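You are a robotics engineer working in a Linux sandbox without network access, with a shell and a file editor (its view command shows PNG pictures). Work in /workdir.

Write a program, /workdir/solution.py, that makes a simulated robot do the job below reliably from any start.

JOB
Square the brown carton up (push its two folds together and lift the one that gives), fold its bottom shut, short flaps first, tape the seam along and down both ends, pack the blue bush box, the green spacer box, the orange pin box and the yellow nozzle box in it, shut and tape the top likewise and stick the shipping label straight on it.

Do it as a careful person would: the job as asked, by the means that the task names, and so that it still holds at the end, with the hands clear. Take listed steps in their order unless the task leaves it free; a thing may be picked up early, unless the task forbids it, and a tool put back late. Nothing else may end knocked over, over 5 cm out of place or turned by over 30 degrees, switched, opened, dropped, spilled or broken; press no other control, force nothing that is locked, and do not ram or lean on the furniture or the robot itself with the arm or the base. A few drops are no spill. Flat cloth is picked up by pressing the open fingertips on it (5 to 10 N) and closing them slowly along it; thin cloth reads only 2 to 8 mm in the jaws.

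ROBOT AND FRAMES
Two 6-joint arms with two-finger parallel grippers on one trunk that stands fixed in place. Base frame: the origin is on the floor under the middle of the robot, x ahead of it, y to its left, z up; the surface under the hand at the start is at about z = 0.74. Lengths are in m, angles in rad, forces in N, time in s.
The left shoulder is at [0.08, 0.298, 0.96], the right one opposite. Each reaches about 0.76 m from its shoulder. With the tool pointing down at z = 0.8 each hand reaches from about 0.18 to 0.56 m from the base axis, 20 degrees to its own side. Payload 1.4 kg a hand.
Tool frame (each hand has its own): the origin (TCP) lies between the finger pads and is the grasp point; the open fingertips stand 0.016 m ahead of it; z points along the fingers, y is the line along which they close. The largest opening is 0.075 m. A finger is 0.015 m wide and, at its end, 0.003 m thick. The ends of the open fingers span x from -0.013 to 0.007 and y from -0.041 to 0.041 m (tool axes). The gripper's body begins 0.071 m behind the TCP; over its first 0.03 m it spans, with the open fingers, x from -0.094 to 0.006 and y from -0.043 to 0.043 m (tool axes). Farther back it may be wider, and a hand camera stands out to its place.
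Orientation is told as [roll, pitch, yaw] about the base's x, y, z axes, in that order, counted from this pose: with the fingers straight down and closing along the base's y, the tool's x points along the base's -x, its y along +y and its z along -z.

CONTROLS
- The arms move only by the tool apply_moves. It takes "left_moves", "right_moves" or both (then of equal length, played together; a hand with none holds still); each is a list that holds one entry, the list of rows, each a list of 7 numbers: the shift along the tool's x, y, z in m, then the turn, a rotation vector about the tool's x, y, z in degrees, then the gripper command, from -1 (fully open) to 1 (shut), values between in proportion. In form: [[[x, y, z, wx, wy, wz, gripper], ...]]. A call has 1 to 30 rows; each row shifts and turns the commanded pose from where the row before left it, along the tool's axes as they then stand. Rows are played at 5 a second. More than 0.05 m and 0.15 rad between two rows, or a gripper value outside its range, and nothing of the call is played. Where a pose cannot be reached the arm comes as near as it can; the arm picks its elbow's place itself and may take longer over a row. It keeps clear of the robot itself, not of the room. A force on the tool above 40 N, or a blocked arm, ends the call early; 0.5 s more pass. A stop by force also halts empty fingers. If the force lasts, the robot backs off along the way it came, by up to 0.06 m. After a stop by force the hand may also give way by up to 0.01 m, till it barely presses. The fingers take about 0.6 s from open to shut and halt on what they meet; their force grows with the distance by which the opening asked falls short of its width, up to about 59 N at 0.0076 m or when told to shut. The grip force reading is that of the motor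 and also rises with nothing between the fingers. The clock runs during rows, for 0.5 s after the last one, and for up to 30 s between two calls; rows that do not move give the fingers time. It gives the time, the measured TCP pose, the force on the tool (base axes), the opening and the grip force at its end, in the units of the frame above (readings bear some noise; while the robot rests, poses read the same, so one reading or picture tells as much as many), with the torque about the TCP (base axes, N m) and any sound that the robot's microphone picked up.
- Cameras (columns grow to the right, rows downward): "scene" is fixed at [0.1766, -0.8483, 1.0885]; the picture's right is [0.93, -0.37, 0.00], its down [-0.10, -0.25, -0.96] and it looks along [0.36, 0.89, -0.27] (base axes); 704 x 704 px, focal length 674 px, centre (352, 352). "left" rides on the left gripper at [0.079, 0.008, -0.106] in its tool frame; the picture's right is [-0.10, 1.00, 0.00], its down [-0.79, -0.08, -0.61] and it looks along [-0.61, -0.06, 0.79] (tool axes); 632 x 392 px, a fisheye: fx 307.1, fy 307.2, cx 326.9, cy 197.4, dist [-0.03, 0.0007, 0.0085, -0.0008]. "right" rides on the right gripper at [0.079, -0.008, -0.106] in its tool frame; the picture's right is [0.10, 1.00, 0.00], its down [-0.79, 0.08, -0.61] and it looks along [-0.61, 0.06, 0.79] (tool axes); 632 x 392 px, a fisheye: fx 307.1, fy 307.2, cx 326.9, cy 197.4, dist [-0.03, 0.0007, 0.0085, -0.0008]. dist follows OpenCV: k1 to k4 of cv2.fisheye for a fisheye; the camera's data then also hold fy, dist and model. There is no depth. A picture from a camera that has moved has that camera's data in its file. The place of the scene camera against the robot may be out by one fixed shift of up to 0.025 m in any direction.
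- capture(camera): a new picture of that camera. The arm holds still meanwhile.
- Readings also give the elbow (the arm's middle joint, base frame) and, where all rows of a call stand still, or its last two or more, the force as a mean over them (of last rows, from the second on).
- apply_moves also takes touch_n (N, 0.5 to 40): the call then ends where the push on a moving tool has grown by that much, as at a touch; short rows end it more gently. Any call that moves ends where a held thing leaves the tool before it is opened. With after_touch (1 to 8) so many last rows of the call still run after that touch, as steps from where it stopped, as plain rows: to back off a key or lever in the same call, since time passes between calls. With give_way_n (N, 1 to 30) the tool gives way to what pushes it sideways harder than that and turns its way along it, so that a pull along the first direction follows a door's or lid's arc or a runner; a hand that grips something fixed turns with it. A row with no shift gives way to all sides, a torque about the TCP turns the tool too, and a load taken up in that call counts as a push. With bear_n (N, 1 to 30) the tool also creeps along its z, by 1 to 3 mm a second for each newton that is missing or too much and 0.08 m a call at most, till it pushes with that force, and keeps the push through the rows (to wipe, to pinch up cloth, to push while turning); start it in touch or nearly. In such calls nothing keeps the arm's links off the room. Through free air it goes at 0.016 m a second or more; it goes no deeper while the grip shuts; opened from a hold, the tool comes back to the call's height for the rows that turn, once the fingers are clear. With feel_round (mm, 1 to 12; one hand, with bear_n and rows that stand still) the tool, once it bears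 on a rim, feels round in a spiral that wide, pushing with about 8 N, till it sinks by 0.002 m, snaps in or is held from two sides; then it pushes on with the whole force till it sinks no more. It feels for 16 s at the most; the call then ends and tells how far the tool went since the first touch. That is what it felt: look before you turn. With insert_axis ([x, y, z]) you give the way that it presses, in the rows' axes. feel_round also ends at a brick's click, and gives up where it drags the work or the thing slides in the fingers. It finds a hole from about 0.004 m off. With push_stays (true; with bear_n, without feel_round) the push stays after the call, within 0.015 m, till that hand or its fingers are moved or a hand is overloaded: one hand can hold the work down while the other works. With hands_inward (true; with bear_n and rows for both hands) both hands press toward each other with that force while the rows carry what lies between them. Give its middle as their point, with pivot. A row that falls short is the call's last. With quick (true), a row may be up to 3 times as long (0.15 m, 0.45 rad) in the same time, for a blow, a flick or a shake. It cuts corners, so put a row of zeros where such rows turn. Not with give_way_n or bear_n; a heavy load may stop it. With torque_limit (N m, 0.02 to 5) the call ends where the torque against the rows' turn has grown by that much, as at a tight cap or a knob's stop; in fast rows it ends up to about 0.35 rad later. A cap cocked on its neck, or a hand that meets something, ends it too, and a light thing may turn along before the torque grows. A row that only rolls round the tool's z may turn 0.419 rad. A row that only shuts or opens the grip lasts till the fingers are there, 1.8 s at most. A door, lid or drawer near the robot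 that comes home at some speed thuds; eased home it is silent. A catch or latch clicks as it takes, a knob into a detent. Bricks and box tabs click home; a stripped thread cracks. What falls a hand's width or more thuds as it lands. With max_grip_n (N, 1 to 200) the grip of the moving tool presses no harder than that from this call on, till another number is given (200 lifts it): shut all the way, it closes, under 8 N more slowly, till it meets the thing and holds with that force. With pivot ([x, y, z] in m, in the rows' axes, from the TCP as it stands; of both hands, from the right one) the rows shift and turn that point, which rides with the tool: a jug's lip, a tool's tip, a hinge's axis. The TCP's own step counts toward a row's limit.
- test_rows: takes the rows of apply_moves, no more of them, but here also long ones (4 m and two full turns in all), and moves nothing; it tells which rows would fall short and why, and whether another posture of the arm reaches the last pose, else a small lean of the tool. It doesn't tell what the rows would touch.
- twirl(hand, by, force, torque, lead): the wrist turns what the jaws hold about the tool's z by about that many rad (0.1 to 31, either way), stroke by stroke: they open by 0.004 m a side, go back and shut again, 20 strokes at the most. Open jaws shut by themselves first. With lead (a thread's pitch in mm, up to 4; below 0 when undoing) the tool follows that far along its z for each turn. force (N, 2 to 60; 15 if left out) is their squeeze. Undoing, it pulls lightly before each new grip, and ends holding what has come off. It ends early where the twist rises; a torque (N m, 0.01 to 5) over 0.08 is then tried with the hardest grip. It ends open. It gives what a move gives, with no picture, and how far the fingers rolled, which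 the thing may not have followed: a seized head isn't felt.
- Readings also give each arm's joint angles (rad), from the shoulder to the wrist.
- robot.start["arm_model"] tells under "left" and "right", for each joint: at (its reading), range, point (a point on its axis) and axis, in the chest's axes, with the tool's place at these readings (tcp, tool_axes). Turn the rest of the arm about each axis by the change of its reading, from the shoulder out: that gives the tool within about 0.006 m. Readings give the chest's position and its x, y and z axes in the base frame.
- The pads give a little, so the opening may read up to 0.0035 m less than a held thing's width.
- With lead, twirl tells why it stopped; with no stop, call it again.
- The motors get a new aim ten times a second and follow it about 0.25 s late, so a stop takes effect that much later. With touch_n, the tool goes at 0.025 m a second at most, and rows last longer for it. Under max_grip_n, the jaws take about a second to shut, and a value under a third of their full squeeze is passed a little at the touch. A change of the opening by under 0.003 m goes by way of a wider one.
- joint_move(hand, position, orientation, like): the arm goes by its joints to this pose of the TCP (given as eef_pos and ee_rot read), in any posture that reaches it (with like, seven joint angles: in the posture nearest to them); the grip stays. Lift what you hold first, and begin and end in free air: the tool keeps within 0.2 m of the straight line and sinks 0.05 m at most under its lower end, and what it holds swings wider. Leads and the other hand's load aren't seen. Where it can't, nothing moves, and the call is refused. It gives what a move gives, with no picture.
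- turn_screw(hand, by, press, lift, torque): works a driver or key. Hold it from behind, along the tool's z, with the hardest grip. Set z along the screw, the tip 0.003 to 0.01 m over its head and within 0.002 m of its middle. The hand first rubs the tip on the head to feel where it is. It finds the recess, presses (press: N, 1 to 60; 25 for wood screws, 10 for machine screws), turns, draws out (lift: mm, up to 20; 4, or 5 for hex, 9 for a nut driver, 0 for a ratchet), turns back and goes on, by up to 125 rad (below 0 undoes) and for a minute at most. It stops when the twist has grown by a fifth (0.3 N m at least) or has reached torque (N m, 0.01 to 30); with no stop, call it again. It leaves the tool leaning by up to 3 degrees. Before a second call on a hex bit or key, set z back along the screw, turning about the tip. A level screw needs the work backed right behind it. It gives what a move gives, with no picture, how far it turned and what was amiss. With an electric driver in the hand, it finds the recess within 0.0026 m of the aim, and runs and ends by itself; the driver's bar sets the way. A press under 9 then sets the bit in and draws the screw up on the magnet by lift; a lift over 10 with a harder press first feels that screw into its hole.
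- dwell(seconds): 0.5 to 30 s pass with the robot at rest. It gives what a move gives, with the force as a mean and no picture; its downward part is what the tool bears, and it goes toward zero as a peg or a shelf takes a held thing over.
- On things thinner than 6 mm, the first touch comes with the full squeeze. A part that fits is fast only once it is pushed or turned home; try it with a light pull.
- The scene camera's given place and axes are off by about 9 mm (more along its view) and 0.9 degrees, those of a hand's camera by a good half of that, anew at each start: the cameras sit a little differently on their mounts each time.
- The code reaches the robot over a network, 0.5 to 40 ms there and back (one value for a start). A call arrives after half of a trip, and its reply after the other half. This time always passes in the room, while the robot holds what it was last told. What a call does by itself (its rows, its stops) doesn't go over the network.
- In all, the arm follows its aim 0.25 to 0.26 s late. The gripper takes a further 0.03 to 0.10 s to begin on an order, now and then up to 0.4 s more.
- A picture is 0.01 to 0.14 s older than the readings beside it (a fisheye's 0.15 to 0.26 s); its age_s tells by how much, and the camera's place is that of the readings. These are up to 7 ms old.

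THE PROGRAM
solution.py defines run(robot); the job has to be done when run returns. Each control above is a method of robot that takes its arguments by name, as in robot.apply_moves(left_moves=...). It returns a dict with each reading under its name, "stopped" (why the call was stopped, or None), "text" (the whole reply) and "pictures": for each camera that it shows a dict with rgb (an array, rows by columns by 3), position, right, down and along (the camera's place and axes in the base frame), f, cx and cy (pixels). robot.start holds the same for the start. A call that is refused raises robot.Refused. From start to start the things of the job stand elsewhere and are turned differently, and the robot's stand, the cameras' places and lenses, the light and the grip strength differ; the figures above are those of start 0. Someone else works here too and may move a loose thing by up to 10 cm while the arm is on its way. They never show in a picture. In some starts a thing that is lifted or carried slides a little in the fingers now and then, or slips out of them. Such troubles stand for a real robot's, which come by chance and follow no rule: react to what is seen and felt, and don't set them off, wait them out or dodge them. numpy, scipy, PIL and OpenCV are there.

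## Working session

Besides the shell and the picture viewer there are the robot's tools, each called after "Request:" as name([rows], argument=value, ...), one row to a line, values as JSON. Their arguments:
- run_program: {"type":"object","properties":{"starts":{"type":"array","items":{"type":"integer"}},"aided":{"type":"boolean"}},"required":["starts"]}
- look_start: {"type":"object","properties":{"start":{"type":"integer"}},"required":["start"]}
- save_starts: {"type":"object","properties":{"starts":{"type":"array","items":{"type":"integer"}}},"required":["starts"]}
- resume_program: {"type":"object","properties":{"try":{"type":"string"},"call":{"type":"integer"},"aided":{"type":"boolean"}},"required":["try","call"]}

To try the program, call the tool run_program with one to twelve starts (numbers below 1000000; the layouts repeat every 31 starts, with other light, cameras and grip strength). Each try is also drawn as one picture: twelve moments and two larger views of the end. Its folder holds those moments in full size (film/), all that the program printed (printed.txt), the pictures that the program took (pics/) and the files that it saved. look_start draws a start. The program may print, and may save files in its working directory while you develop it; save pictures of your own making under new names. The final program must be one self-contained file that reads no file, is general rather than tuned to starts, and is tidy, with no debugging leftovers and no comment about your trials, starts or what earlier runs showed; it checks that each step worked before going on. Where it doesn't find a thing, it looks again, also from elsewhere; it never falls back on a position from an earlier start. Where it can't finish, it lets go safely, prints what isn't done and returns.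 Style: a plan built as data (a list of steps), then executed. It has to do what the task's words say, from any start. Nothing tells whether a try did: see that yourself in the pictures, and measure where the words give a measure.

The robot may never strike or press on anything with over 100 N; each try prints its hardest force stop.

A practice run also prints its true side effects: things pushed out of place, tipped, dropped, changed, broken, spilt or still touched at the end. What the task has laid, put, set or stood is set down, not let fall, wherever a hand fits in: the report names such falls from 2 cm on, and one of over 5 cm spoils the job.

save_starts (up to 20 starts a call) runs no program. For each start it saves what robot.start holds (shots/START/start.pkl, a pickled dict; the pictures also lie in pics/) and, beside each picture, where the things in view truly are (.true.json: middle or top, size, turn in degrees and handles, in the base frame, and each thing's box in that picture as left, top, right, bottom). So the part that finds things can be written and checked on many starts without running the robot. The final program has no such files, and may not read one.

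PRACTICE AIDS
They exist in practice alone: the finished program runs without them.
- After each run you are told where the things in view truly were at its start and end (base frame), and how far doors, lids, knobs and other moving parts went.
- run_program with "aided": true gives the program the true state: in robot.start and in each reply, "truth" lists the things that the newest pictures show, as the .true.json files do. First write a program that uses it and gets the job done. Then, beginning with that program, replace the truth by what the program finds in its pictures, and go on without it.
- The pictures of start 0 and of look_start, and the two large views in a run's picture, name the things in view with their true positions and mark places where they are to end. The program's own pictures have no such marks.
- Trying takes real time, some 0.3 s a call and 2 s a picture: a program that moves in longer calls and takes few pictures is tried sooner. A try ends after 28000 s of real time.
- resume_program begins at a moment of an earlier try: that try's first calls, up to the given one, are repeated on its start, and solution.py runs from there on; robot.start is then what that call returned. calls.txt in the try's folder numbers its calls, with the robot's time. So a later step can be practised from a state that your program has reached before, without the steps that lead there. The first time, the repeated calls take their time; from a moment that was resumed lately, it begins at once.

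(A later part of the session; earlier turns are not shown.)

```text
truly, at the end (base frame, m): brown carton middle [0.362, -0.198, 0.792], turned 151.0 degrees; shipping label middle [0.393, -0.144, 0.845], turned -120.0 degrees; brown carton front top flap middle [0.383, -0.16, 0.843], turned to 90.2 degrees (shut 90.0, open 0.0); brown carton left top flap middle [0.47, -0.16, 0.839], turned to 89.9 degrees (shut 90.0, open 0.0); brown carton right top flap middle [0.333, -0.082, 0.834], turned to 96.9 degrees (shut 90.0, open 0.0); brown carton back top flap middle [0.421, -0.081, 0.843], turned to 90.1 degrees (shut 90.0, open 0.0); notes bin middle [0.52, 0.365, 0.802], turned -90.0 degrees; brown carton right wall middle [0.295, -0.062, 0.792], turned to 88.3 degrees (shut 90.0, open 0.0); brown carton left wall middle [0.509, -0.179, 0.792], turned to 88.3 degrees (shut 90.0, open 0.0); red tape gun middle [0.484, -0.504, 0.769], turned 2.0 degrees; brown carton back bottom flap middle [0.421, -0.081, 0.742], turned to 90.0 degrees (shut 90.0, open 0.0); brown carton back wall middle [0.442, -0.044, 0.792], turned to 91.7 degrees (shut 90.0, open 0.0)
truly, parts that move: brown carton left bottom flap turns from 90 (shut) to 0 (open) degrees: 0 at the start, 0 to 162.9 on the way, 89.7 at the end; brown carton front bottom flap turns from 90 (shut) to 0 (open) degrees: 0 at the start, -1.8 to 90.3 on the way, 90 at the end; brown carton left wall turns from 90 (shut) to 0 (open) degrees: 2 at the start, 2 to 135 on the way, 88.3 at the end; brown carton back bottom flap turns from 90 (shut) to 0 (open) degrees: 0 at the start, -0.6 to 90.3 on the way, 90 at the end; brown carton right bottom flap turns from 90 (shut) to 0 (open) degrees: -0 at the start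, -0 to 102 on the way, 89.7 at the end; brown carton back wall turns from 90 (shut) to 0 (open) degrees: 178 at the start, 45 to 178 on the way, 91.7 at the end; brown carton left top flap turns from 90 (shut) to 0 (open) degrees: 0 at the start, 0 to 97.6 on the way, 89.9 at the end; brown carton right wall turns from 90 (shut) to 0 (open) degrees: 2 at the start, 2 to 135 on the way, 88.3 at the end
0#21 1#42 2#71 3#90 4#101 5#194 6#279 7#315 8#326 9#344 10#364 11#381 12#398 13#501 14#577 15#587 16#615 17#620 DONE 620 [393 -144 845] [5 -15 5] [76 114 0] y0.5 t0 [0.845, 0.846] tip [-339 334 157] w74.9

start 10: the program ran to its end; ended at 961 s after 603 calls; force stops 0; side effects: none; picture: runs/096_start10/film.png
truly, at the start (base frame, m): brown carton middle [0.4, -0.195, 0.742], turned -90.0 degrees; blue bush box middle [0.363, -0.038, 0.759], turned 90.0 degrees; brown carton inside top [0.355, -0.195, 0.828], turned -90.0 degrees; green spacer box middle [0.291, 0.179, 0.757], turned 19.0 degrees; orange pin box middle [0.564, -0.088, 0.755], turned -2.0 degrees; yellow nozzle box middle [0.474, 0.124, 0.758], turned -47.0 degrees; shipping label middle [0.57, 0.055, 0.815], turned -90.0 degrees; brown carton left bottom flap middle [0.31, -0.16, 0.749], turned to 0.0 degrees (shut 90.0, open 0.0); brown carton left wall middle [0.4, -0.16, 0.749], turned to 2.0 degrees (shut 90.0, open 0.0); brown carton front bottom flap middle [0.306, -0.195, 0.742], turned to 0.0 degrees (shut 90.0, open 0.0); brown carton left top flap middle [0.49, -0.16, 0.749], turned to 0.0 degrees (shut 90.0, open 0.0); brown carton front top flap middle [0.494, -0.195, 0.742], turned to 0.0 degrees (shut 90.0, open 0.0); brown carton back bottom flap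 middle [0.306, -0.365, 0.752], turned to 0.0 degrees (shut 90.0, open 0.0); brown carton back wall middle [0.4, -0.365, 0.752], turned to 178.0 degrees (shut 90.0, open 0.0); notes bin middle [0.47, 0.265, 0.802], turned -90.0 degrees; brown carton right bottom flap middle [0.31, -0.4, 0.745], turned to -0.0 degrees (shut 90.0, open 0.0)
truly, at the end (base frame, m): brown carton middle [0.354, -0.194, 0.792], turned 151.0 degrees; shipping label middle [0.388, -0.142, 0.845], turned -122.0 degrees; brown carton front top flap middle [0.375, -0.156, 0.843], turned to 90.2 degrees (shut 90.0, open 0.0); brown carton left top flap middle [0.463, -0.157, 0.839], turned to 89.9 degrees (shut 90.0, open 0.0); brown carton right top flap middle [0.326, -0.078, 0.834], turned to 97.2 degrees (shut 90.0, open 0.0); notes bin middle [0.471, 0.269, 0.802], turned -89.0 degrees; brown carton back top flap middle [0.415, -0.079, 0.843], turned to 90.1 degrees (shut 90.0, open 0.0); brown carton front bottom flap middle [0.375, -0.156, 0.742], turned to 90.0 degrees (shut 90.0, open 0.0); brown carton right wall middle [0.289, -0.057, 0.792], turned to 88.8 degrees (shut 90.0, open 0.0); brown carton left wall middle [0.501, -0.177, 0.792], turned to 88.8 degrees (shut 90.0, open 0.0); red tape gun middle [0.409, -0.605, 0.769], turned 16.0 degrees; brown carton back wall middle [0.436, -0.041, 0.792], turned to 91.2 degrees (shut 90.0, open 0.0)
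truly, parts that move: brown carton left bottom flap turns from 90 (shut) to 0 (open) degrees: 0 at the start, 0 to 161.5 on the way, 89.7 at the end; brown carton left wall turns from 90 (shut) to 0 (open) degrees: 2 at the start, 2 to 135 on the way, 88.8 at the end; brown carton front bottom flap turns from 90 (shut) to 0 (open) degrees: 0 at the start, -2.3 to 90.3 on the way, 90 at the end; brown carton left top flap turns from 90 (shut) to 0 (open) degrees: 0 at the start, 0 to 99.4 on the way, 89.9 at the end; brown carton front top flap turns from 90 (shut) to 0 (open) degrees: 0 at the start, -1.1 to 90.3 on the way, 90.2 at the end; brown carton back bottom flap turns from 90 (shut) to 0 (open) degrees: 0 at the start, -1.9 to 90.3 on the way, 90 at the end; brown carton back wall turns from 90 (shut) to 0 (open) degrees: 178 at the start, 45 to 178 on the way, 91.2 at the end; brown carton right bottom flap turns from 90 (shut) to 0 (open) degrees: -0 at the start, -0 to 100 on the way, 89.7 at the end
0#21 1#43 2#72 3#92 4#103 5#196 6#273 7#312 8#323 9#340 10#357 11#374 12#391 13#484 14#569 15#570 16#598 17#603 DONE 603 [388 -142 845] [-2 -19 5] [76 114 0] y-2.2 t0 [0.845, 0.845] tip [-332 335 165] w75.0

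start 11: the program ran to its end; ended at 924 s after 588 calls; force stops 0; side effects: none; picture: runs/096_start11/film.png
truly, at the start (base frame, m): blue bush box middle [0.406, 0.167, 0.759], turned 127.0 degrees; brown carton inside top [0.451, -0.026, 0.828], turned -100.0 degrees; green spacer box middle [0.306, 0.165, 0.757], turned -178.0 degrees; orange pin box middle [0.338, 0.334, 0.755], turned -15.0 degrees; yellow nozzle box middle [0.496, 0.272, 0.758], turned 167.0 degrees; shipping label middle [0.611, 0.216, 0.815], turned -95.0 degrees; brown carton front bottom flap middle [0.403, -0.017, 0.742], turned to 0.0 degrees (shut 90.0, open 0.0); brown carton left bottom flap middle [0.412, 0.017, 0.749], turned to 0.0 degrees (shut 90.0, open 0.0); brown carton back bottom flap middle [0.374, -0.185, 0.752], turned to 0.0 degrees (shut 90.0, open 0.0); brown carton right bottom flap middle [0.372, -0.22, 0.745], turned to -0.0 degrees (shut 90.0, open 0.0); brown carton left wall middle [0.501, 0.002, 0.749], turned to 2.0 degrees (shut 90.0, open 0.0); brown carton back wall middle [0.467, -0.201, 0.752], turned to 178.0 degrees (shut 90.0, open 0.0); notes bin middle [0.52, 0.415, 0.802], turned -90.0 degrees; brown carton right wall middle [0.461, -0.235, 0.745], turned to 2.0 degrees (shut 90.0, open 0.0); label feeder middle [0.637, 0.214, 0.777], turned -95.0 degrees; brown carton front top flap middle [0.588, -0.049, 0.742], turned to 0.0 degrees (shut 90.0, open 0.0)
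truly, at the end (base frame, m): brown carton middle [0.36, -0.189, 0.792], turned 151.0 degrees; shipping label middle [0.391, -0.133, 0.845], turned -120.0 degrees; brown carton front top flap middle [0.381, -0.151, 0.843], turned to 90.2 degrees (shut 90.0, open 0.0); brown carton right top flap middle [0.331, -0.073, 0.834], turned to 97.0 degrees (shut 90.0, open 0.0); brown carton left top flap middle [0.468, -0.151, 0.839], turned to 89.9 degrees (shut 90.0, open 0.0); brown carton back top flap middle [0.419, -0.072, 0.843], turned to 90.1 degrees (shut 90.0, open 0.0); brown carton front bottom flap middle [0.381, -0.151, 0.742], turned to 90.0 degrees (shut 90.0, open 0.0); brown carton right wall middle [0.293, -0.053, 0.792], turned to 88.4 degrees (shut 90.0, open 0.0); notes bin middle [0.523, 0.416, 0.802], turned -90.0 degrees; brown carton left wall middle [0.506, -0.171, 0.792], turned to 88.4 degrees (shut 90.0, open 0.0); red tape gun middle [0.474, -0.504, 0.769], turned 3.0 degrees; brown carton back bottom flap middle [0.419, -0.072, 0.742], turned to 90.0 degrees (shut 90.0, open 0.0); brown carton back wall middle [0.44, -0.035, 0.792], turned to 91.6 degrees (shut 90.0, open 0.0); small parcel tape roll middle [0.4, -0.66, 0.764], turned -90.0 degrees
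truly, parts that move: brown carton front bottom flap turns from 90 (shut) to 0 (open) degrees: 0 at the start, -1.6 to 90.3 on the way, 90 at the end; brown carton left bottom flap turns from 90 (shut) to 0 (open) degrees: 0 at the start, 0 to 161 on the way, 89.7 at the end; brown carton back bottom flap turns from 90 (shut) to 0 (open) degrees: 0 at the start, -0.1 to 90.3 on the way, 90 at the end; brown carton right bottom flap turns from 90 (shut) to 0 (open) degrees: -0 at the start, -0 to 104.5 on the way, 89.7 at the end; brown carton left wall turns from 90 (shut) to 0 (open) degrees: 2 at the start, 2 to 135 on the way, 88.4 at the end; brown carton back wall turns from 90 (shut) to 0 (open) degrees: 178 at the start, 45 to 178 on the way, 91.6 at the end; brown carton right wall turns from 90 (shut) to 0 (open) degrees: 2 at the start, 2 to 135 on the way, 88.4 at the end; brown carton front top flap turns from 90 (shut) to 0 (open) degrees: 0 at the start, -1 to 90.3 on the way, 90.2 at the end
0#21 1#22 2#51 3#72 4#83 5#176 6#261 7#297 8#308 9#325 10#342 11#359 12#376 13#469 14#545 15#555 16#583 17#588 DONE 588 [391 -133 845] [3 -13 5] [76 114 0] y0.3 t0 [0.844, 0.845] tip [-331 327 156] w75.0

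start 12: the program ran to its end; ended at 978 s after 637 calls; force stops 0; side effects: none; picture: runs/096_start12/film.png
truly, at the start (base frame, m): brown carton middle [0.45, -0.145, 0.742], turned -90.0 degrees; blue bush box middle [0.344, 0.029, 0.759], turned -22.0 degrees; brown carton inside top [0.405, -0.145, 0.828], turned -90.0 degrees; green spacer box middle [0.315, 0.199, 0.757], turned 44.0 degrees; orange pin box middle [0.526, 0.034, 0.755], turned -170.0 degrees; yellow nozzle box middle [0.462, 0.121, 0.758], turned -87.0 degrees; shipping label middle [0.62, 0.105, 0.815], turned -90.0 degrees; brown carton front bottom flap middle [0.356, -0.145, 0.742], turned to 0.0 degrees (shut 90.0, open 0.0); brown carton left bottom flap middle [0.36, -0.11, 0.749], turned to 0.0 degrees (shut 90.0, open 0.0); brown carton back bottom flap middle [0.356, -0.315, 0.752], turned to 0.0 degrees (shut 90.0, open 0.0); brown carton left wall middle [0.45, -0.11, 0.749], turned to 2.0 degrees (shut 90.0, open 0.0); brown carton back wall middle [0.45, -0.315, 0.752], turned to 178.0 degrees (shut 90.0, open 0.0); brown carton right bottom flap middle [0.36, -0.35, 0.745], turned to -0.0 degrees (shut 90.0, open 0.0); brown carton right wall middle [0.45, -0.35, 0.745], turned to 2.0 degrees (shut 90.0, open 0.0); brown carton front top flap middle [0.544, -0.145, 0.742], turned to 0.0 degrees (shut 90.0, open 0.0); brown carton left top flap middle [0.54, -0.11, 0.749], turned to 0.0 degrees (shut 90.0, open 0.0)
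truly, at the end (base frame, m): brown carton middle [0.365, -0.204, 0.792], turned 155.0 degrees; shipping label middle [0.379, -0.172, 0.845], turned -117.0 degrees; brown carton front top flap middle [0.384, -0.165, 0.843], turned to 90.2 degrees (shut 90.0, open 0.0); brown carton right top flap middle [0.33, -0.091, 0.832], turned to 99.5 degrees (shut 90.0, open 0.0); brown carton left top flap middle [0.473, -0.159, 0.839], turned to 89.9 degrees (shut 90.0, open 0.0); brown carton back top flap middle [0.42, -0.085, 0.843], turned to 90.1 degrees (shut 90.0, open 0.0); brown carton front bottom flap middle [0.384, -0.165, 0.742], turned to 90.0 degrees (shut 90.0, open 0.0); brown carton right wall middle [0.292, -0.072, 0.792], turned to 89.3 degrees (shut 90.0, open 0.0); notes bin middle [0.52, 0.315, 0.802], turned -90.0 degrees; brown carton left wall middle [0.512, -0.177, 0.792], turned to 89.3 degrees (shut 90.0, open 0.0); brown carton back wall middle [0.438, -0.046, 0.792], turned to 90.7 degrees (shut 90.0, open 0.0); red tape gun middle [0.477, -0.564, 0.769], turned 10.0 degrees
truly, parts that move: brown carton front bottom flap turns from 90 (shut) to 0 (open) degrees: 0 at the start, -1.5 to 90.3 on the way, 90 at the end; brown carton left bottom flap turns from 90 (shut) to 0 (open) degrees: 0 at the start, 0 to 164.7 on the way, 89.7 at the end; brown carton back bottom flap turns from 90 (shut) to 0 (open) degrees: 0 at the start, -1.1 to 90.3 on the way, 90 at the end; brown carton left wall turns from 90 (shut) to 0 (open) degrees: 2 at the start, 2 to 135 on the way, 89.3 at the end; brown carton back wall turns from 90 (shut) to 0 (open) degrees: 178 at the start, 45 to 178 on the way, 90.7 at the end; brown carton right bottom flap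 turns from 90 (shut) to 0 (open) degrees: -0 at the start, -0 to 99.2 on the way, 89.7 at the end; brown carton right wall turns from 90 (shut) to 0 (open) degrees: 2 at the start, 2 to 135 on the way, 89.3 at the end; brown carton front top flap turns from 90 (shut) to 0 (open) degrees: 0 at the start, -0.8 to 90.3 on the way, 90.2 at the end
0#21 1#42 2#71 3#90 4#111 5#204 6#289 7#326 8#337 9#354 10#371 11#388 12#405 13#518 14#594 15#604 16#632 17#637 DONE 637 [379 -172 845] [-3 -40 5] [76 114 0] y-0.0 t0 [0.845, 0.845] tip [-323 360 162] w75.0

start 16: the program ran to its end; ended at 977 s after 620 calls; force stops 0; side effects: none; picture: runs/096_start16/film.png
truly, at the start (base frame, m): blue bush box middle [0.381, 0.021, 0.759], turned 163.0 degrees; brown carton inside top [0.461, -0.172, 0.828], turned -118.0 degrees; green spacer box middle [0.343, 0.125, 0.757], turned -125.0 degrees; orange pin box middle [0.478, 0.011, 0.755], turned 15.0 degrees; yellow nozzle box middle [0.545, 0.111, 0.758], turned -72.0 degrees; shipping label middle [0.648, 0.082, 0.815], turned -80.0 degrees; brown carton back bottom flap middle [0.338, -0.299, 0.752], turned to 0.0 degrees (shut 90.0, open 0.0); brown carton front bottom flap middle [0.417, -0.149, 0.742], turned to 0.0 degrees (shut 90.0, open 0.0); brown carton left bottom flap middle [0.437, -0.12, 0.749], turned to 0.0 degrees (shut 90.0, open 0.0); brown carton right bottom flap middle [0.325, -0.332, 0.745], turned to -0.0 degrees (shut 90.0, open 0.0); brown carton back wall middle [0.421, -0.343, 0.752], turned to 178.0 degrees (shut 90.0, open 0.0); brown carton left wall middle [0.517, -0.162, 0.749], turned to 2.0 degrees (shut 90.0, open 0.0); brown carton right wall middle [0.405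, -0.374, 0.745], turned to 2.0 degrees (shut 90.0, open 0.0); brown carton back top flap middle [0.504, -0.387, 0.752], turned to 0.0 degrees (shut 90.0, open 0.0); brown carton front top flap middle [0.583, -0.236, 0.742], turned to 0.0 degrees (shut 90.0, open 0.0); brown carton left top flap middle [0.596, -0.203, 0.749], turned to 0.0 degrees (shut 90.0, open 0.0)
truly, at the end (base frame, m): brown carton middle [0.38, -0.211, 0.792], turned 153.0 degrees; shipping label middle [0.406, -0.152, 0.845], turned -118.0 degrees; brown carton front top flap middle [0.4, -0.172, 0.843], turned to 90.1 degrees (shut 90.0, open 0.0); brown carton right top flap middle [0.347, -0.096, 0.835], turned to 95.7 degrees (shut 90.0, open 0.0); brown carton left top flap middle [0.487, -0.168, 0.839], turned to 89.9 degrees (shut 90.0, open 0.0); brown carton back top flap middle [0.435, -0.092, 0.843], turned to 90.1 degrees (shut 90.0, open 0.0); brown carton right wall middle [0.308, -0.078, 0.792], turned to 88.4 degrees (shut 90.0, open 0.0); notes bin middle [0.52, 0.265, 0.802], turned -90.0 degrees; brown carton front bottom flap middle [0.4, -0.172, 0.742], turned to 90.0 degrees (shut 90.0, open 0.0); brown carton left wall middle [0.526, -0.186, 0.792], turned to 88.4 degrees (shut 90.0, open 0.0); brown carton back bottom flap middle [0.435, -0.092, 0.742], turned to 90.0 degrees (shut 90.0, open 0.0); brown carton back wall middle [0.454, -0.053, 0.792], turned to 91.6 degrees (shut 90.0, open 0.0); red tape gun middle [0.499, -0.579, 0.769], turned 16.0 degrees
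truly, parts that move: brown carton back bottom flap turns from 90 (shut) to 0 (open) degrees: 0 at the start, -0.2 to 90.3 on the way, 90 at the end; brown carton front bottom flap turns from 90 (shut) to 0 (open) degrees: 0 at the start, -1.6 to 90.3 on the way, 90 at the end; brown carton left bottom flap turns from 90 (shut) to 0 (open) degrees: 0 at the start, 0 to 160.8 on the way, 89.7 at the end; brown carton right bottom flap turns from 90 (shut) to 0 (open) degrees: -0 at the start, -0 to 105.3 on the way, 89.7 at the end; brown carton back wall turns from 90 (shut) to 0 (open) degrees: 178 at the start, 45 to 178 on the way, 91.6 at the end; brown carton left wall turns from 90 (shut) to 0 (open) degrees: 2 at the start, 2 to 135 on the way, 88.4 at the end; brown carton right wall turns from 90 (shut) to 0 (open) degrees: 2 at the start, 2 to 135 on the way, 88.4 at the end; brown carton back top flap turns from 90 (shut) to 0 (open) degrees: 0 at the start, -0.7 to 90.3 on the way, 90.1 at the end
0#24 1#45 2#74 3#92 4#113 5#206 6#291 7#329 8#340 9#357 10#374 11#391 12#408 13#501 14#577 15#587 16#615 17#620 DONE 620 [406 -152 845] [-3 -20 5] [76 114 0] y-1.7 t0 [0.845, 0.845] tip [-338 350 164] w75.0
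```

```bash
cd /workdir && ls && wc -l src/*.py && ls runs | tail -5 && cat h.py && cat lg.sh fl.sh v.sh build.sh
```

```text
__pycache__
anch.pk
b1.py
b2.py
b3.py
b4.py
b5.py
b6.py
b7.py
benches.pk
build.sh
camerr.pk
dev.py
e.py
ed.py
fl.sh
g.py
h.py
k1.py
lay.png
lay.py
lay2.py
layouts.pk
lf.sh
lg.sh
m.png
m1.png
m2.png
matches.pk
mont.py
mv.py
o1.txt
o2.txt
old
old2
p1.py
p2.py
p3.py
p4.py
p5.py
p6.py
p7.py
parked.pk
pics
rows.pk
runs
s1.py
s2.py
s3.py
s4.py
shots
sim.py
solution.py
src
start0
t.py
t3.py
t4.py
t5.py
tr.py
tz.py
v.sh
z.png
   349 src/a_motion.py
   102 src/b_camera.py
   232 src/c_fit.py
   143 src/d_things.py
    70 src/e_poses.py
   175 src/f_bench.py
   187 src/g_job.py
   110 src/h_boxes.py
   329 src/i_carton.py
   206 src/j_flaps.py
   198 src/k_tape.py
    46 src/l_pack.py
   172 src/m_label.py
    36 src/z_plan.py
  2355 total
096_start19
096_start55
096_start7
096_start8
096_start9
import sys; sys.path.insert(0,'/workdir')
from dev import *
def run(robot): harness(robot)
#!/bin/bash
# lg.sh [from] [to] : compact log of latest run (RUN= prefix)
d=$(ls -d /workdir/runs/* | tail -1); [ -n "$RUN" ] && d=$(ls -d /workdir/runs/$RUN*|head -1)
awk -v a=${1:-0} -v b=${2:-9999} '/^#/{n=substr($1,2)+0} n>=a && n<=b' $d/log.txt | grep -v " left$\| right$\| scene$" | grep -v "${SKIP:-XXXX}" | sed -E 's/ t[0-9]+ [a-z_<>]+:[0-9]+>/ /; s/\.0([], ])/\1/g; s/, / /g; s/w0 //g; s/ [a-z]bf=90//g; s/ [a-z_]*:([0-9]+) / :\1 /' | cut -c1-${W:-170}
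#!/bin/bash
RUN=$1 W=300 ./lg.sh $2 $3 | grep -v "^   fit.*a0.[345]" | grep -v " :78 " | sed -E 's/c\[[-0-9 ]*\] t[0-9]+ //; s/ 9[12][0-9]\] y/] y/; s/ w[0-9.]+//g; s/( -?[0-9]+){4}\] a/] a/; s/ [a-z]tf=-?[0-9]+//g; s/ :[0-9]+ / /' | awk '/fit/{f=$0;next} {if(f)print f; f=""; print}' | cut -c1-${W:-150}
#!/bin/bash
# v.sh cols width crop glob... (latest run)
d=$(ls -d /workdir/runs/* | tail -1); [ -n "$RUN" ] && d=$(ls -d /workdir/runs/$RUN*); cd $d
rm -f /workdir/m.png; c=$1; w=$2; crop=$3; shift 3; fs=""
for g in "$@"; do for f in $g; do if [[ $f == *scene* && $crop != - ]]; then fs="$fs $f@$crop"; else fs="$fs $f"; fi; done; done
python3 /workdir/mont.py $c $w $fs
#!/bin/bash
cd /workdir; cat src/*.py > final.py; python3 -m py_compile final.py && cp final.py solution.py; wc solution.py
```

```bash
cd /workdir && cat src/a_motion.py src/g_job.py src/z_plan.py
```

```text
from contextlib import suppress
from functools import lru_cache, partial
from itertools import islice, product

import cv2
import numpy as np
from scipy import ndimage
from scipy.optimize import least_squares
from scipy.spatial.transform import Rotation

HANDS = ("left", "right")
SIDE = {"left": 1.0, "right": -1.0}
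TABLE = 0.74
EX, EY, EZ = np.eye(3)
DOWN = np.diag([-1.0, 1.0, -1.0])
OPENING = 0.075
WRIST = np.array([-0.044, 0.0, -0.1663])
UPPER_ARM, FOREARM, WRIST_LINK, BEND = 0.264, 0.2522, 0.074, 0.24
JOINT_RANGE = np.array([[-2.58, 2.58], [-1.536, 2.059], [0.035, 3.054],
                        [-1.536, 1.536], [0.035, 3.107], [-2.059, 2.059]])
STIFFNESS = np.array([325.0, 320.0, 320.0, 13.5, 13.5, 11.0])
TIP = np.array([0.0, 0.0, 0.016])
CAMERA = np.array([0.079, 0.0, -0.106])


class Failed(Exception):
    """A step could not be done."""


def vec(*values):
    return np.array(values, float)


def unit(v):
    v = np.asarray(v, float)
    return v / np.linalg.norm(v)


def turn(axis, degrees):
    return cv2.Rodrigues(unit(axis) * np.radians(degrees))[0]


def sin(degrees):
    return np.sin(np.radians(degrees))


def cos(degrees):
    return np.cos(np.radians(degrees))


def rotvec(matrix):
    return Rotation.from_matrix(matrix).as_rotvec()


def wrap(degrees, period=360.0):
    return (degrees + period / 2) % period - period / 2


class Pose:
    """A rigid placement; `a @ b` chains placements or maps points."""

    def __init__(self, p=(0, 0, 0), R=None):
        self.p = np.array(p, float)
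        self.R = np.eye(3) if R is None else np.array(R, float)

    def __matmul__(self, other):
        if isinstance(other, Pose):
            return Pose(self.p + self.R @ other.p, self.R @ other.R)
        return np.asarray(other, float) @ self.R.T + self.p

    def inv(self):
        return Pose(-self.R.T @ self.p, self.R.T)

    def moved(self, shift):
        return Pose(self.p + shift, self.R)

    def ahead(self, distance):
        return self.moved(self.R[:, 2] * distance)

    def turned(self, axis, degrees, about=None):
        about = self.p if about is None else np.asarray(about, float)
        R = turn(axis, degrees)
        return Pose(about + R @ (self.p - about), R @ self.R)

    def toward(self, other, share):
        step = Rotation.from_rotvec(share * rotvec(self.R.T @ other.R)).as_matrix()
        return Pose(self.p + share * (other.p - self.p), self.R @ step)

    def apart(self, other):
        return np.linalg.norm(other.p - self.p), np.linalg.norm(rotvec(self.R.T @ other.R))

    @property
    def yaw(self):
        return np.degrees(np.arctan2(self.R[1, 0], self.R[0, 0]))


def tool_axes(along, closing):
    """Tool orientation with the fingers pointing `along` and tool y near `closing`."""
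    z = unit(along)
    y = unit(np.asarray(closing, float) - z * np.dot(closing, z))
    return np.column_stack([np.cross(y, z), y, z])


def hanging(yaw=0.0, lean=0.0):
    """Fingers down, tips leaning ahead by `lean`, the whole turned by `yaw`."""
    return turn(EZ, yaw) @ turn(EY, -lean) @ DOWN


def shoulder(hand):
    return vec(0.06, 0.3 * SIDE[hand], 0.96)


def bearing(hand, point):
    d = np.asarray(point)[:2] - shoulder(hand)[:2]
    return np.degrees(np.arctan2(d[1], d[0]))


def arm_posture(hand, pose):
    """Joint angles, room left to the nearest joint end (rad) and the arm's joint points."""
    wrist = pose @ WRIST
    d = wrist - shoulder(hand)
    azimuth = np.arctan2(d[1], d[0])
    out = vec(np.cos(azimuth), np.sin(azimuth), 0)
    across = vec(-out[1], out[0], 0)
    z = pose.R[:, 2]
    swing = np.arcsin(np.clip(z @ across, -1, 1))
    pitch = np.arctan2(z[2], z @ out)
    link = out * np.cos(pitch) + EZ * np.sin(pitch)
    normal = np.cross(across, link)
    roll = np.arctan2(np.cross(normal, pose.R[:, 0]) @ z, normal @ pose.R[:, 0])
    root = shoulder(hand) + 0.02 * out
    end = wrist - WRIST_LINK * link
    r, h = (end - root) @ out, (end - root)[2]
    cosine = (r * r + h * h - UPPER_ARM ** 2 - FOREARM ** 2) / (2 * UPPER_ARM * FOREARM)
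    elbow = np.arccos(np.clip(cosine, -1, 1))
    rise = np.arctan2(h, r) + np.arctan2(FOREARM * np.sin(elbow), UPPER_ARM + FOREARM * np.cos(elbow))
    q = vec(-SIDE[hand] * azimuth, np.pi / 2 - rise, elbow + BEND, rise - elbow - pitch - BEND,
            np.pi / 2 + SIDE[hand] * swing, -SIDE[hand] * roll)
    room = min(np.min(q - JOINT_RANGE[:, 0]), np.min(JOINT_RANGE[:, 1] - q), 2.0 * (0.985 - cosine))
    joints = [root, root + UPPER_ARM * (out * np.cos(rise) + EZ * np.sin(rise)), end, wrist]
    return q, room, joints


def arm_pose(hand, q):
    """The tool pose at the given joint angles."""
    lean = np.degrees(np.pi - q[1] - q[2] - q[3])
    R = hanging(np.degrees(-SIDE[hand] * q[0]), lean)
    out = turn(EZ, np.degrees(-SIDE[hand] * q[0])) @ EX
    wrist = shoulder(hand) + 0.02 * out + WRIST_LINK * R[:, 2]
    for length, rise in ((UPPER_ARM, np.pi / 2 - q[1]), (FOREARM, np.pi / 2 - q[1] - q[2] + BEND)):
        wrist += length * (out * np.cos(rise) + EZ * np.sin(rise))
    R = R @ turn(EX, -SIDE[hand] * np.degrees(q[4] - np.pi / 2)) @ turn(EZ, -SIDE[hand] * np.degrees(q[5]))
    return Pose(wrist - R @ WRIST, R)


def joint_room(hand, pose):
    return arm_posture(hand, pose)[1]


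def first_in_reach(hand, poses, room):
    """The first pose that leaves the joints so much room, else the one that leaves most."""
    return max(poses, key=lambda pose: min(joint_room(hand, pose), room))


def twists(hand, q):
    """How the tool shifts and turns with each joint."""
    pose = arm_pose(hand, q)
    others = [arm_pose(hand, q + step) for step in 1e-5 * np.eye(6)]
    return np.array([np.r_[other.p - pose.p, rotvec(other.R @ pose.R.T)] for other in others]) / 1e-5


def reachable_angles(hand, pose, offsets=0.0):
    """Joint readings for the pose, turned as little as need be about the fingertips."""
    q = arm_posture(hand, pose)[0]
    low, high = JOINT_RANGE[:, 0] + vec(0.02, 0.02, 0.51, 0.02, 0.02, 0.02), JOINT_RANGE[:, 1] - 0.02
    if np.all((q - offsets > low) & (q - offsets < high)):
        return q - offsets

    def misses(angles):
        other = arm_pose(hand, angles + offsets)
        return np.r_[other @ TIP - pose @ TIP, 0.03 * rotvec(pose.R.T @ other.R)]

    return least_squares(misses, np.clip(q - offsets, low + 0.01, high - 0.01), bounds=(low, high), max_nfev=15).x


def loaded(hand, pose, force, at=None, moment=(0, 0, 0)):
    """The pose to command so that the soft arm stands at `pose` while it exerts a force at a point."""
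    q = reachable_angles(hand, pose)
    lever = (pose @ TIP if at is None else at) - pose.p
    return arm_pose(hand, q + twists(hand, q) @ np.r_[force, np.cross(lever, force) + moment] / STIFFNESS)


def fingertip(point, axes, across=0.0):
    """The tool pose that puts the fingers' end, `across` off their middle, on a point."""
    return Pose(point - axes @ (TIP + across * EY), axes)


def chain(start, end, count):
    return np.linspace(start, end, count)


@lru_cache(maxsize=64)
def gripper_balls(gap):
    """Balls (x, y, z, radius in tool axes) that fill the gripper and its camera."""
    balls = [chain((-0.044, 0, -0.10, 0.031), (-0.044, 0, -0.166, 0.033), 4),
             chain((-0.01, 0, -0.135, 0.008), (0.07, 0, -0.128, 0.008), 6), [(0.09, 0, -0.118, 0.017)]]
    balls += [chain((-0.08, y, -0.071, 0.015), (-0.008, y, -0.071, 0.015), 4) for y in (-0.03, 0, 0.03)]
    for side in (-1, 1):
        for x, z, r in ((-0.002, 0.013, 0.003), (-0.007, 0.004, 0.004), (0.001, 0.004, 0.004), (-0.012, -0.008, 0.005),
                        (0, -0.008, 0.006), (-0.025, -0.023, 0.007), (-0.003, -0.024, 0.009), (-0.005, -0.043, 0.012),
                        (-0.04, -0.04, 0.01), (-0.065, -0.05, 0.008), (-0.086, -0.055, 0.008)):
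            balls.append([(x, side * (gap / 2 + r), z, r)])
    return np.vstack(balls)


def carried(pose, balls):
    return np.c_[pose @ balls[:, :3], balls[:, 3]]


def arm_balls(hand, pose, gap):
    """Balls (base frame) that fill the whole arm."""
    root, elbow, end, wrist = arm_posture(hand, pose)[2]
    motor = unit(np.cross(wrist - end, np.cross(EZ, root - shoulder(hand))))
    bend = unit(np.cross(end - elbow, np.cross(EZ, root - shoulder(hand))))
    links = ((wrist, end, 0.036, 3), (wrist + 0.04 * motor, wrist + 0.07 * motor, 0.034, 2),
             (end, elbow + 0.06 * bend, 0.036, 8), (elbow, root, 0.042, 7))
    return np.vstack([carried(pose, gripper_balls(gap))] + [chain((*a, r), (*b, r), n) for a, b, r, n in links])


def ball_gap(some, others):
    return np.min(np.linalg.norm(some[:, None, :3] - others[:, :3], axis=2) - some[:, None, 3] - others[:, 3])


def body_gap(hand, pose, balls):
    """How far balls that ride with the tool keep from the shoulders and their own upper arm."""
    root, elbow, *_ = arm_posture(hand, pose)[2]
    body = [chain((*root, 0.06), (*elbow, 0.05), 6), chain((0.05, -0.3, 0.94, 0.08), (0.05, 0.3, 0.94, 0.08), 2)]
    return ball_gap(carried(pose, balls), np.vstack(body))


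class Arms:
    """Turns true tool poses into the rows that the robot plays, allowing for the joints' offsets."""

    def __init__(self, robot):
        self.robot = robot
        self.last = robot.start
        self.offsets = {h: np.zeros(6) for h in HANDS}
        self.sent = {h: self.reading(h) for h in HANDS}
        self.gap = {h: self.width(h) for h in HANDS}
        self.heard = ""

    def reading(self, hand):
        R = Rotation.from_euler("xyz", self.last[hand + "_ee_rot"]).as_matrix()
        return Pose(self.last[hand + "_eef_pos"], R @ DOWN)

    def corrected(self, hand, pose):
        return arm_pose(hand, arm_posture(hand, pose)[0] + self.offsets[hand])

    def pose(self, hand):
        return self.corrected(hand, self.reading(hand))

    def aim(self, hand):
        return self.corrected(hand, self.sent[hand])

    def width(self, hand):
        return self.last[hand + "_gripper_width"]

    def force(self, hand):
        return np.array(self.last.get(hand + "_mean force", self.last[hand + "_contact_force"]))

    def play(self, legs, speed=0.2, spin=40.0, **options):
        """Each leg names a pose and/or a gap ("left_gap") per hand, and may set speed, spin or rows.

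        Returns why the move ended early, or None."""
        hands = [h for h in HANDS if any(h in leg or h + "_gap" in leg for leg in legs)]
        at, gap = {h: self.aim(h) for h in hands}, dict(self.gap)
        track = []
        for leg in legs:
            count = leg.get("rows", 1)
            for h in hands:
                far, angle = at[h].apart(leg.get(h, at[h]))
                count = max(count, far / min(0.046, leg.get("speed", speed) / 5),
                            angle / min(0.14, np.radians(leg.get("spin", spin)) / 5))
                gap[h] = leg.get(h + "_gap", gap[h])
            for share in np.linspace(0, 1, int(np.ceil(count - 1e-6)) + 1)[1:]:
                poses = {h: arm_pose(h, reachable_angles(h, at[h].toward(leg.get(h, at[h]), share), self.offsets[h]))
                         for h in hands}
                before = track[-1][0] if track else self.sent
                parts = 1 + int(max(np.max(before[h].apart(poses[h]) / vec(0.0495, 0.149)) for h in hands))
                track += [({h: before[h].toward(poses[h], (i + 1) / parts) for h in hands}, dict(gap))
                          for i in range(parts)]
            at = {h: leg.get(h, at[h]) for h in hands}
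        self.heard = ""
        for first in range(0, len(track), 30):
            rows, sent = {h: [] for h in hands}, dict(self.sent)
            for poses, gaps in track[first:first + 30]:
                for h in hands:
                    step = sent[h].inv() @ poses[h]
                    grip = float(np.clip(1 - 2 * gaps[h] / OPENING, -1, 1))
                    rows[h].append([*step.p.tolist(), *np.degrees(rotvec(step.R)).tolist(), grip])
                    sent[h], self.gap[h] = poses[h], gaps[h]
            self.last = self.robot.apply_moves(**{h + "_moves": [rows[h]] for h in hands}, **options)
            self.sent = sent
            self.heard += " ".join(line for line in self.last["text"].splitlines() if "heard" in line)
            if self.last["stopped"] or "out of reach" in self.last["text"]:
                self.sent.update({h: self.reading(h) for h in hands})
                return self.last["stopped"] or "out of reach"
        return None

    def go(self, hand, *poses, gap=None, **options):
        legs = [{hand: pose} for pose in poses]
        if gap is not None:
            legs[0][hand + "_gap"] = gap
        return self.play(legs, **options)

    def lag(self, hand, pose):
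        return np.linalg.norm(self.pose(hand) @ TIP - pose @ TIP)

    def follow(self, legs, force=9.0, **options):
        """Play the legs one by one, each time aiming further by what the arms gave way, up to about `force`."""
        most = force * vec(0.5, 0.6, 0.4, 0.24, 0.18, 0.1) / STIFFNESS
        for leg in legs:
            further = {}
            for h in set(HANDS) & set(leg):
                give = arm_posture(h, self.aim(h))[0] - arm_posture(h, self.pose(h))[0]
                give[3] += np.sum((give - np.clip(give, -most, most))[1:3])
                further[h] = arm_pose(h, reachable_angles(h, leg[h]) + np.clip(0.9 * give, -most, most))
            trouble = self.play([{**leg, **further}], **options)
            if trouble or any(self.lag(h, leg[h]) > 0.025 for h in further):
                return trouble or "held up"
        return None

    def bear(self, hand, pose, force):
        """Press with a force on a surface that lies about where the pose has the fingertips."""
        self.go(hand, pose, loaded(hand, pose, 0.6 * force), speed=0.08)
        met = pose.moved(unit(force) * (unit(force) @ (self.pose(hand) @ TIP - pose @ TIP)))
        self.go(hand, loaded(hand, met, force), speed=0.08)
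        return met

    def swing(self, *goals, **options):
        """Free move through the given legs along straight lines in joint space."""
        at, legs = {h: arm_posture(h, self.aim(h))[0] for h in HANDS}, []
        for goal in goals:
            ends = {h: reachable_angles(h, goal[h]) for h in HANDS if h in goal}
            count = 1 + int(max(np.abs(q - at[h]).max() for h, q in ends.items()) / 0.1)
            legs += [{**goal, **{h: arm_pose(h, at[h] + (q - at[h]) * (i + 1) / count) for h, q in ends.items()}}
                     for i in range(count)]
            at.update(ends)
        return self.play(legs, speed=0.3, spin=42.0, **options)


# Place, yaw, lean and roll of the left and the right hand for each pair of survey pictures.
SURVEY = (((0.27, 0.26, 1.0, 0, 0, 0), (0.27, -0.14, 1.0, 0, 0, 0)),
          ((0.29, 0.07, 1.0, -10, 0, 0), (0.32, -0.51, 1.0, 0, 5, 0)),
          ((0.42, 0.2, 0.98, -75, 0, 0), (0.42, -0.32, 0.98, 75, 0, 0)),
          ((0.5, 0.1, 0.96, -25, 20, 0), (0.5, -0.2, 0.96, 15, 20, 0)),
          ((0.36, 0.0, 0.94, 60, 10, 0), (0.38, -0.3, 0.94, -70, 10, 0)),
          ((0.4, 0.12, 0.95, -10, 10, -35), (0.4, -0.28, 0.95, 0, 10, 35)))


def resting(hand):
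    return Pose((0.27, 0.33 * SIDE[hand], 1.02), hanging(-15 * SIDE[hand], 15))


def steepest(profile, first):
    """Where a profile, sampled from `first` on, rises most."""
    return first + CELL * (np.argmax(np.convolve(profile, np.repeat((1, -1), 8), "valid")) + 7.5)


class Job:
    """The robot with what it knows; moves it through free air and finds things."""

    def __init__(self, robot):
        self.arms = Arms(robot)
        self.sight = Sight(self.arms)
        self.bench = Bench()
        self.loads = dict.fromkeys(HANDS)

    def balls(self, hand, pose):
        balls = arm_balls(hand, pose, round(max(self.arms.gap[hand], self.arms.width(hand)), 3))
        return balls if self.loads[hand] is None else np.vstack([balls, carried(pose, self.loads[hand])])

    def route(self, hand, goal):
        """The poses by way of which the hand gets to the goal with most room."""
        obstacles, other = self.bench.obstacles(), HANDS[hand == "left"]
        other_arm = self.balls(other, self.arms.aim(other))

        def room(q):
            pose = arm_pose(hand, q)
            balls = self.balls(hand, pose)
            own = min(body_gap(hand, pose, part) for part in (gripper_balls(0.0), self.loads[hand]) if part is not None)
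            return np.array([thing.clearance(balls) for thing in obstacles] + [ball_gap(balls, other_arm) - 0.01, own])

        def lifted(pose, up, back):
            return reachable_angles(hand, pose.moved(up * EZ - back * turn(EZ, bearing(hand, pose.p)) @ EX))

        ways = ((0, 0), (0.06, 0), (0.13, 0.02), (0.05, 0.09), (0.22, 0.05), (0.16, 0.14), (0.32, 0.1))
        stops = [lifted(pose, *way) for pose in (self.arms.aim(hand), goal) for way in ways]
        first, last = 0, len(ways)
        at_ends = [room(stops[first]), room(stops[last])]

        @lru_cache(maxsize=None)
        def lack(a, b):
            worst = 0.0
            for q in np.linspace(stops[a], stops[b], 2 + int(np.abs(stops[a] - stops[b]).max() / 0.07)):
                wanted = [np.minimum(rooms - 0.002 + 0.05 * np.abs(q - stops[end]).max(), 0.025)
                          for rooms, end in zip(at_ends, (first, last))]
                worst = max(worst, np.max(np.minimum(*wanted) - room(q)))
            return worst

        best = None
        for a, b in sorted(product(range(last), range(last, 2 * last)), key=sum):
            short = max(lack(first, a), lack(a, b), lack(b, last))
            if best is None or short < best[0] - 0.001:
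                best = (short, a, b)
            if short < 0.001:
                break
        return [arm_pose(hand, stops[i]) for i in best[1:] if i not in (first, last)] + [goal]

    def travel(self, hand, goal, gap=None):
        """Move through free air; after a knock, rise and try again. Ends early where a load slips out."""
        arms = self.arms
        for _ in range(3):
            legs = [{hand: pose} for pose in self.route(hand, goal)]
            if gap is not None:
                legs[-1][hand + "_gap"] = gap
            if not arms.swing(*legs) or arms.lag(hand, goal) < 0.015 or self.has_lost(hand):
                return
            arms.go(hand, arms.aim(hand).moved(vec(-0.01, 0.02 * SIDE[hand], 0.05)), speed=0.1)
        raise Failed(f"the {hand} arm is held up on its way")

    def travel_both(self, goals, gaps):
        """Move one hand after the other, first the one that is more in the other's way."""
        def room(hand):
            other = HANDS[hand == "left"]
            return min(ball_gap(self.balls(hand, goals[hand]), self.balls(other, self.arms.aim(other))), 0.08)

        order = sorted(HANDS, key=room, reverse=True)
        if room(order[0]) < 0.025:
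            self.travel(order[1], resting(order[1]))
        for h in order:
            self.travel(h, goals[h], gaps[h] if isinstance(gaps, dict) else gaps)

    def has_lost(self, hand):
        told = "left the tool" in (self.arms.last.get("stopped") or "")
        return self.loads[hand] is not None and (told or self.arms.width(hand) < 0.012)

    def go_and_see(self, hand, target, distance, elsewhere=False):
        """Bring the hand to where its camera has a good view of the target."""
        now, other = self.arms.aim(hand).p, HANDS[hand == "left"]
        obstacles, other_arm = self.bench.obstacles(), self.balls(other, self.arms.aim(other))
        choices = []
        for radius, aside, z in product((0.2, 0.28, 0.36, 0.44), (0, 20, -20, 40, -40, 60, -60), (-0.04, 0.03, 0.1)):
            place = shoulder(hand) + turn(EZ, bearing(hand, target) + aside) @ vec(radius, 0, z)
            pose, poor = watching(hand, target, place)
            poor += 3 * abs(np.linalg.norm(pose @ CAMERA - target) - distance) + 2 * max(0, 0.05 - SIDE[hand] * place[1])
            choices.append((poor - z + elsewhere * (np.linalg.norm(place - now) < 0.11), pose))
        for _, pose in sorted(choices, key=lambda choice: choice[0]):
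            balls = self.balls(hand, pose)
            if min(thing.clearance(balls) for thing in obstacles) > 0.03 and ball_gap(balls, other_arm) > 0.05:
                return self.travel(hand, pose)
        return None

    def pattern(self, name, floor=TABLE):
        """What to search for: layers, the shape to fit, the yaws to try and the least score."""
        if name in BOXES:
            form = (name, self.bench.sizes[name], self.bench.label_up[name], floor)
            return box_layers(*form), partial(box_shape, *form), range(0, 180, 12), 0.25
        return {"flat": (flat_layers(), flat_shape, range(-60, 61, 5), 0.4),
                "gun": (gun_layers(), gun_shape, range(-180, 180, 6), 0.25),
                "feeder": (feeder_layers(), feeder_shape, range(-90, 91, 8), 0.2)}[name]

    def spot(self, name, views, near=None, within=0.13):
        """The thing's shape as the views show it, or None."""
        layers, shape_at, yaws, least = self.pattern(name, TABLE if near is None else near.p[2])
        region = WORKTOP
        if near is not None:
            shape = shape_at((*near.p[:2], near.yaw))
            self.sight.fit(views, [shape], (20, 10, 5, 3))
            if shape.agreement > 0.7:
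                return shape
            region = grown(np.repeat(near.p[:2], 2), within + 1.42 * max(np.abs(layer[3]).max() for layer in layers))
            region = (max(region[0], self.bench.edge - 0.01), *region[1:])
        values, score = search([v for v in views if v.name in HANDS], layers, region, yaws)
        shape = shape_at(values)
        self.sight.fit(views, [shape])
        return shape if score > least and shape.agreement > 0.35 else None

    def find(self, name, hand, near):
        """Where the thing is: looks from where the hand stands, then from further back."""
        views = []
        for distance in (None, 0.28, 0.34, 0.4):
            if distance:
                self.go_and_see(hand, near.p, distance, elsewhere=True)
            views += self.sight.look(hand)
            shape = self.spot(name, views[-1:], near) or (distance and self.spot(name, views))
            if shape:
                return placed(*shape.values, near.p[2])
        raise Failed(f"the {name} {'box ' * (name in BOXES)}is not to be seen")


def survey(job):
    """Look the table over, learn how the cameras and joints are off, and find everything."""
    arms, sight, bench = job.arms, job.sight, job.bench
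    views = []
    for pair in SURVEY:
        poses = {h: Pose(p[:3], turn(EX, p[5]) @ hanging(*p[3:5])) for h, p in zip(HANDS, pair)}
        arms.swing({**poses, "left_gap": OPENING, "right_gap": OPENING})
        views += sight.look(*HANDS)
    arms.swing({h: resting(h) for h in HANDS})
    scene, fingers = sight.look("scene"), [finger_shape(h) for h in HANDS]
    sight.fit(views, fingers, (30, 15, 6, 3), learn=True)
    values, _ = search(views, flat_layers(), WORKTOP, range(-60, 61, 5))
    sight.fit(views + scene, fingers + [flat_shape(values)], (30, 15, 8, 4), learn=True)
    for view in views + scene:
        sight.hide_arms(view)
    shapes = {name: job.spot(name, views) for name in ("flat", "gun", "feeder", *BOXES)}
    for hand, y in (("left", 0.3), ("left", 0.05), ("right", -0.55), ("right", -0.25)):
        if not all(shapes.values()):
            arms.swing({hand: watching(hand, vec(0.6, y, TABLE), vec(0.4, y, 1.02))[0]})
            views += sight.look(hand)
            arms.swing({hand: resting(hand)})
            shapes = {name: shape or job.spot(name, views[-1:]) or job.spot(name, views) for name, shape in shapes.items()}
    if not all(shapes.values()):
        raise Failed("not found: " + ", ".join(name for name in shapes if not shapes[name]))
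    sight.fit(views + scene, fingers + list(shapes.values()), (8, 4, 3), learn=True)
    bench.flat, bench.feeder = shapes["flat"].place, shapes["feeder"].place
    bench.gun = shapes["gun"].place
    bench.boxes = {name: shapes[name].place for name in BOXES}
    bench.carton = flat_block(bench.flat)
    bench.bin = placed(*search(views, bin_layers(), WORKTOP, range(-20, 21, 10))[0])
    bench.edge = steepest(evidence(views, "white", level_grid((0.15, 0.45, -0.6, 0.3), TABLE)).mean(0), 0.15)
    strip = level_grid((bench.edge + 0.01, bench.edge + 0.15, 0.25, 0.65), TABLE)
    bench.end = steepest(-evidence(views, "white", strip).mean(1), 0.25)
    bench.roll = placed(*search(views, roll_layers(), (bench.edge, bench.edge + 0.28, -0.95, bench.gun.p[1] - 0.1), [0])[0])
    bench.choose_places()


PLAN = [
    ("look the table over", survey),
    ("make room for the carton", make_room),
    ("square the carton up", square_up),
    ("stand it bottom up", stand_bottom_up),
    ("bring it to the working place", steer),
    ("fold the bottom shut", fold_flaps),
    ("tape the bottom", tape_seam),
    ("turn the carton over", turn_over),
    ("bring it to the working place again", steer),
    ("pack the blue bush box", pack, "blue"),
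    ("pack the green spacer box", pack, "green"),
    ("pack the orange pin box", pack, "orange"),
    ("pack the yellow nozzle box", pack, "yellow"),
    ("fold the top shut", fold_flaps),
    ("tape the top", tape_seam),
    ("put the tape gun back", return_gun),
    ("stick the label on", stick_label),
    ("take the hands clear", stand_clear),
]


def run(robot):
    job = Job(robot)
    for number, (_, step, *details) in enumerate(PLAN):
        try:
            step(job, *details)
        except (Failed, robot.Refused) as trouble:
            print(f"Stopped: {trouble}.")
            print("Not done: " + "; ".join(title for title, *_ in PLAN[number:]) + ".")
            with suppress(Failed, robot.Refused):
                stand_clear(job)
            return
    print("Done.")
```

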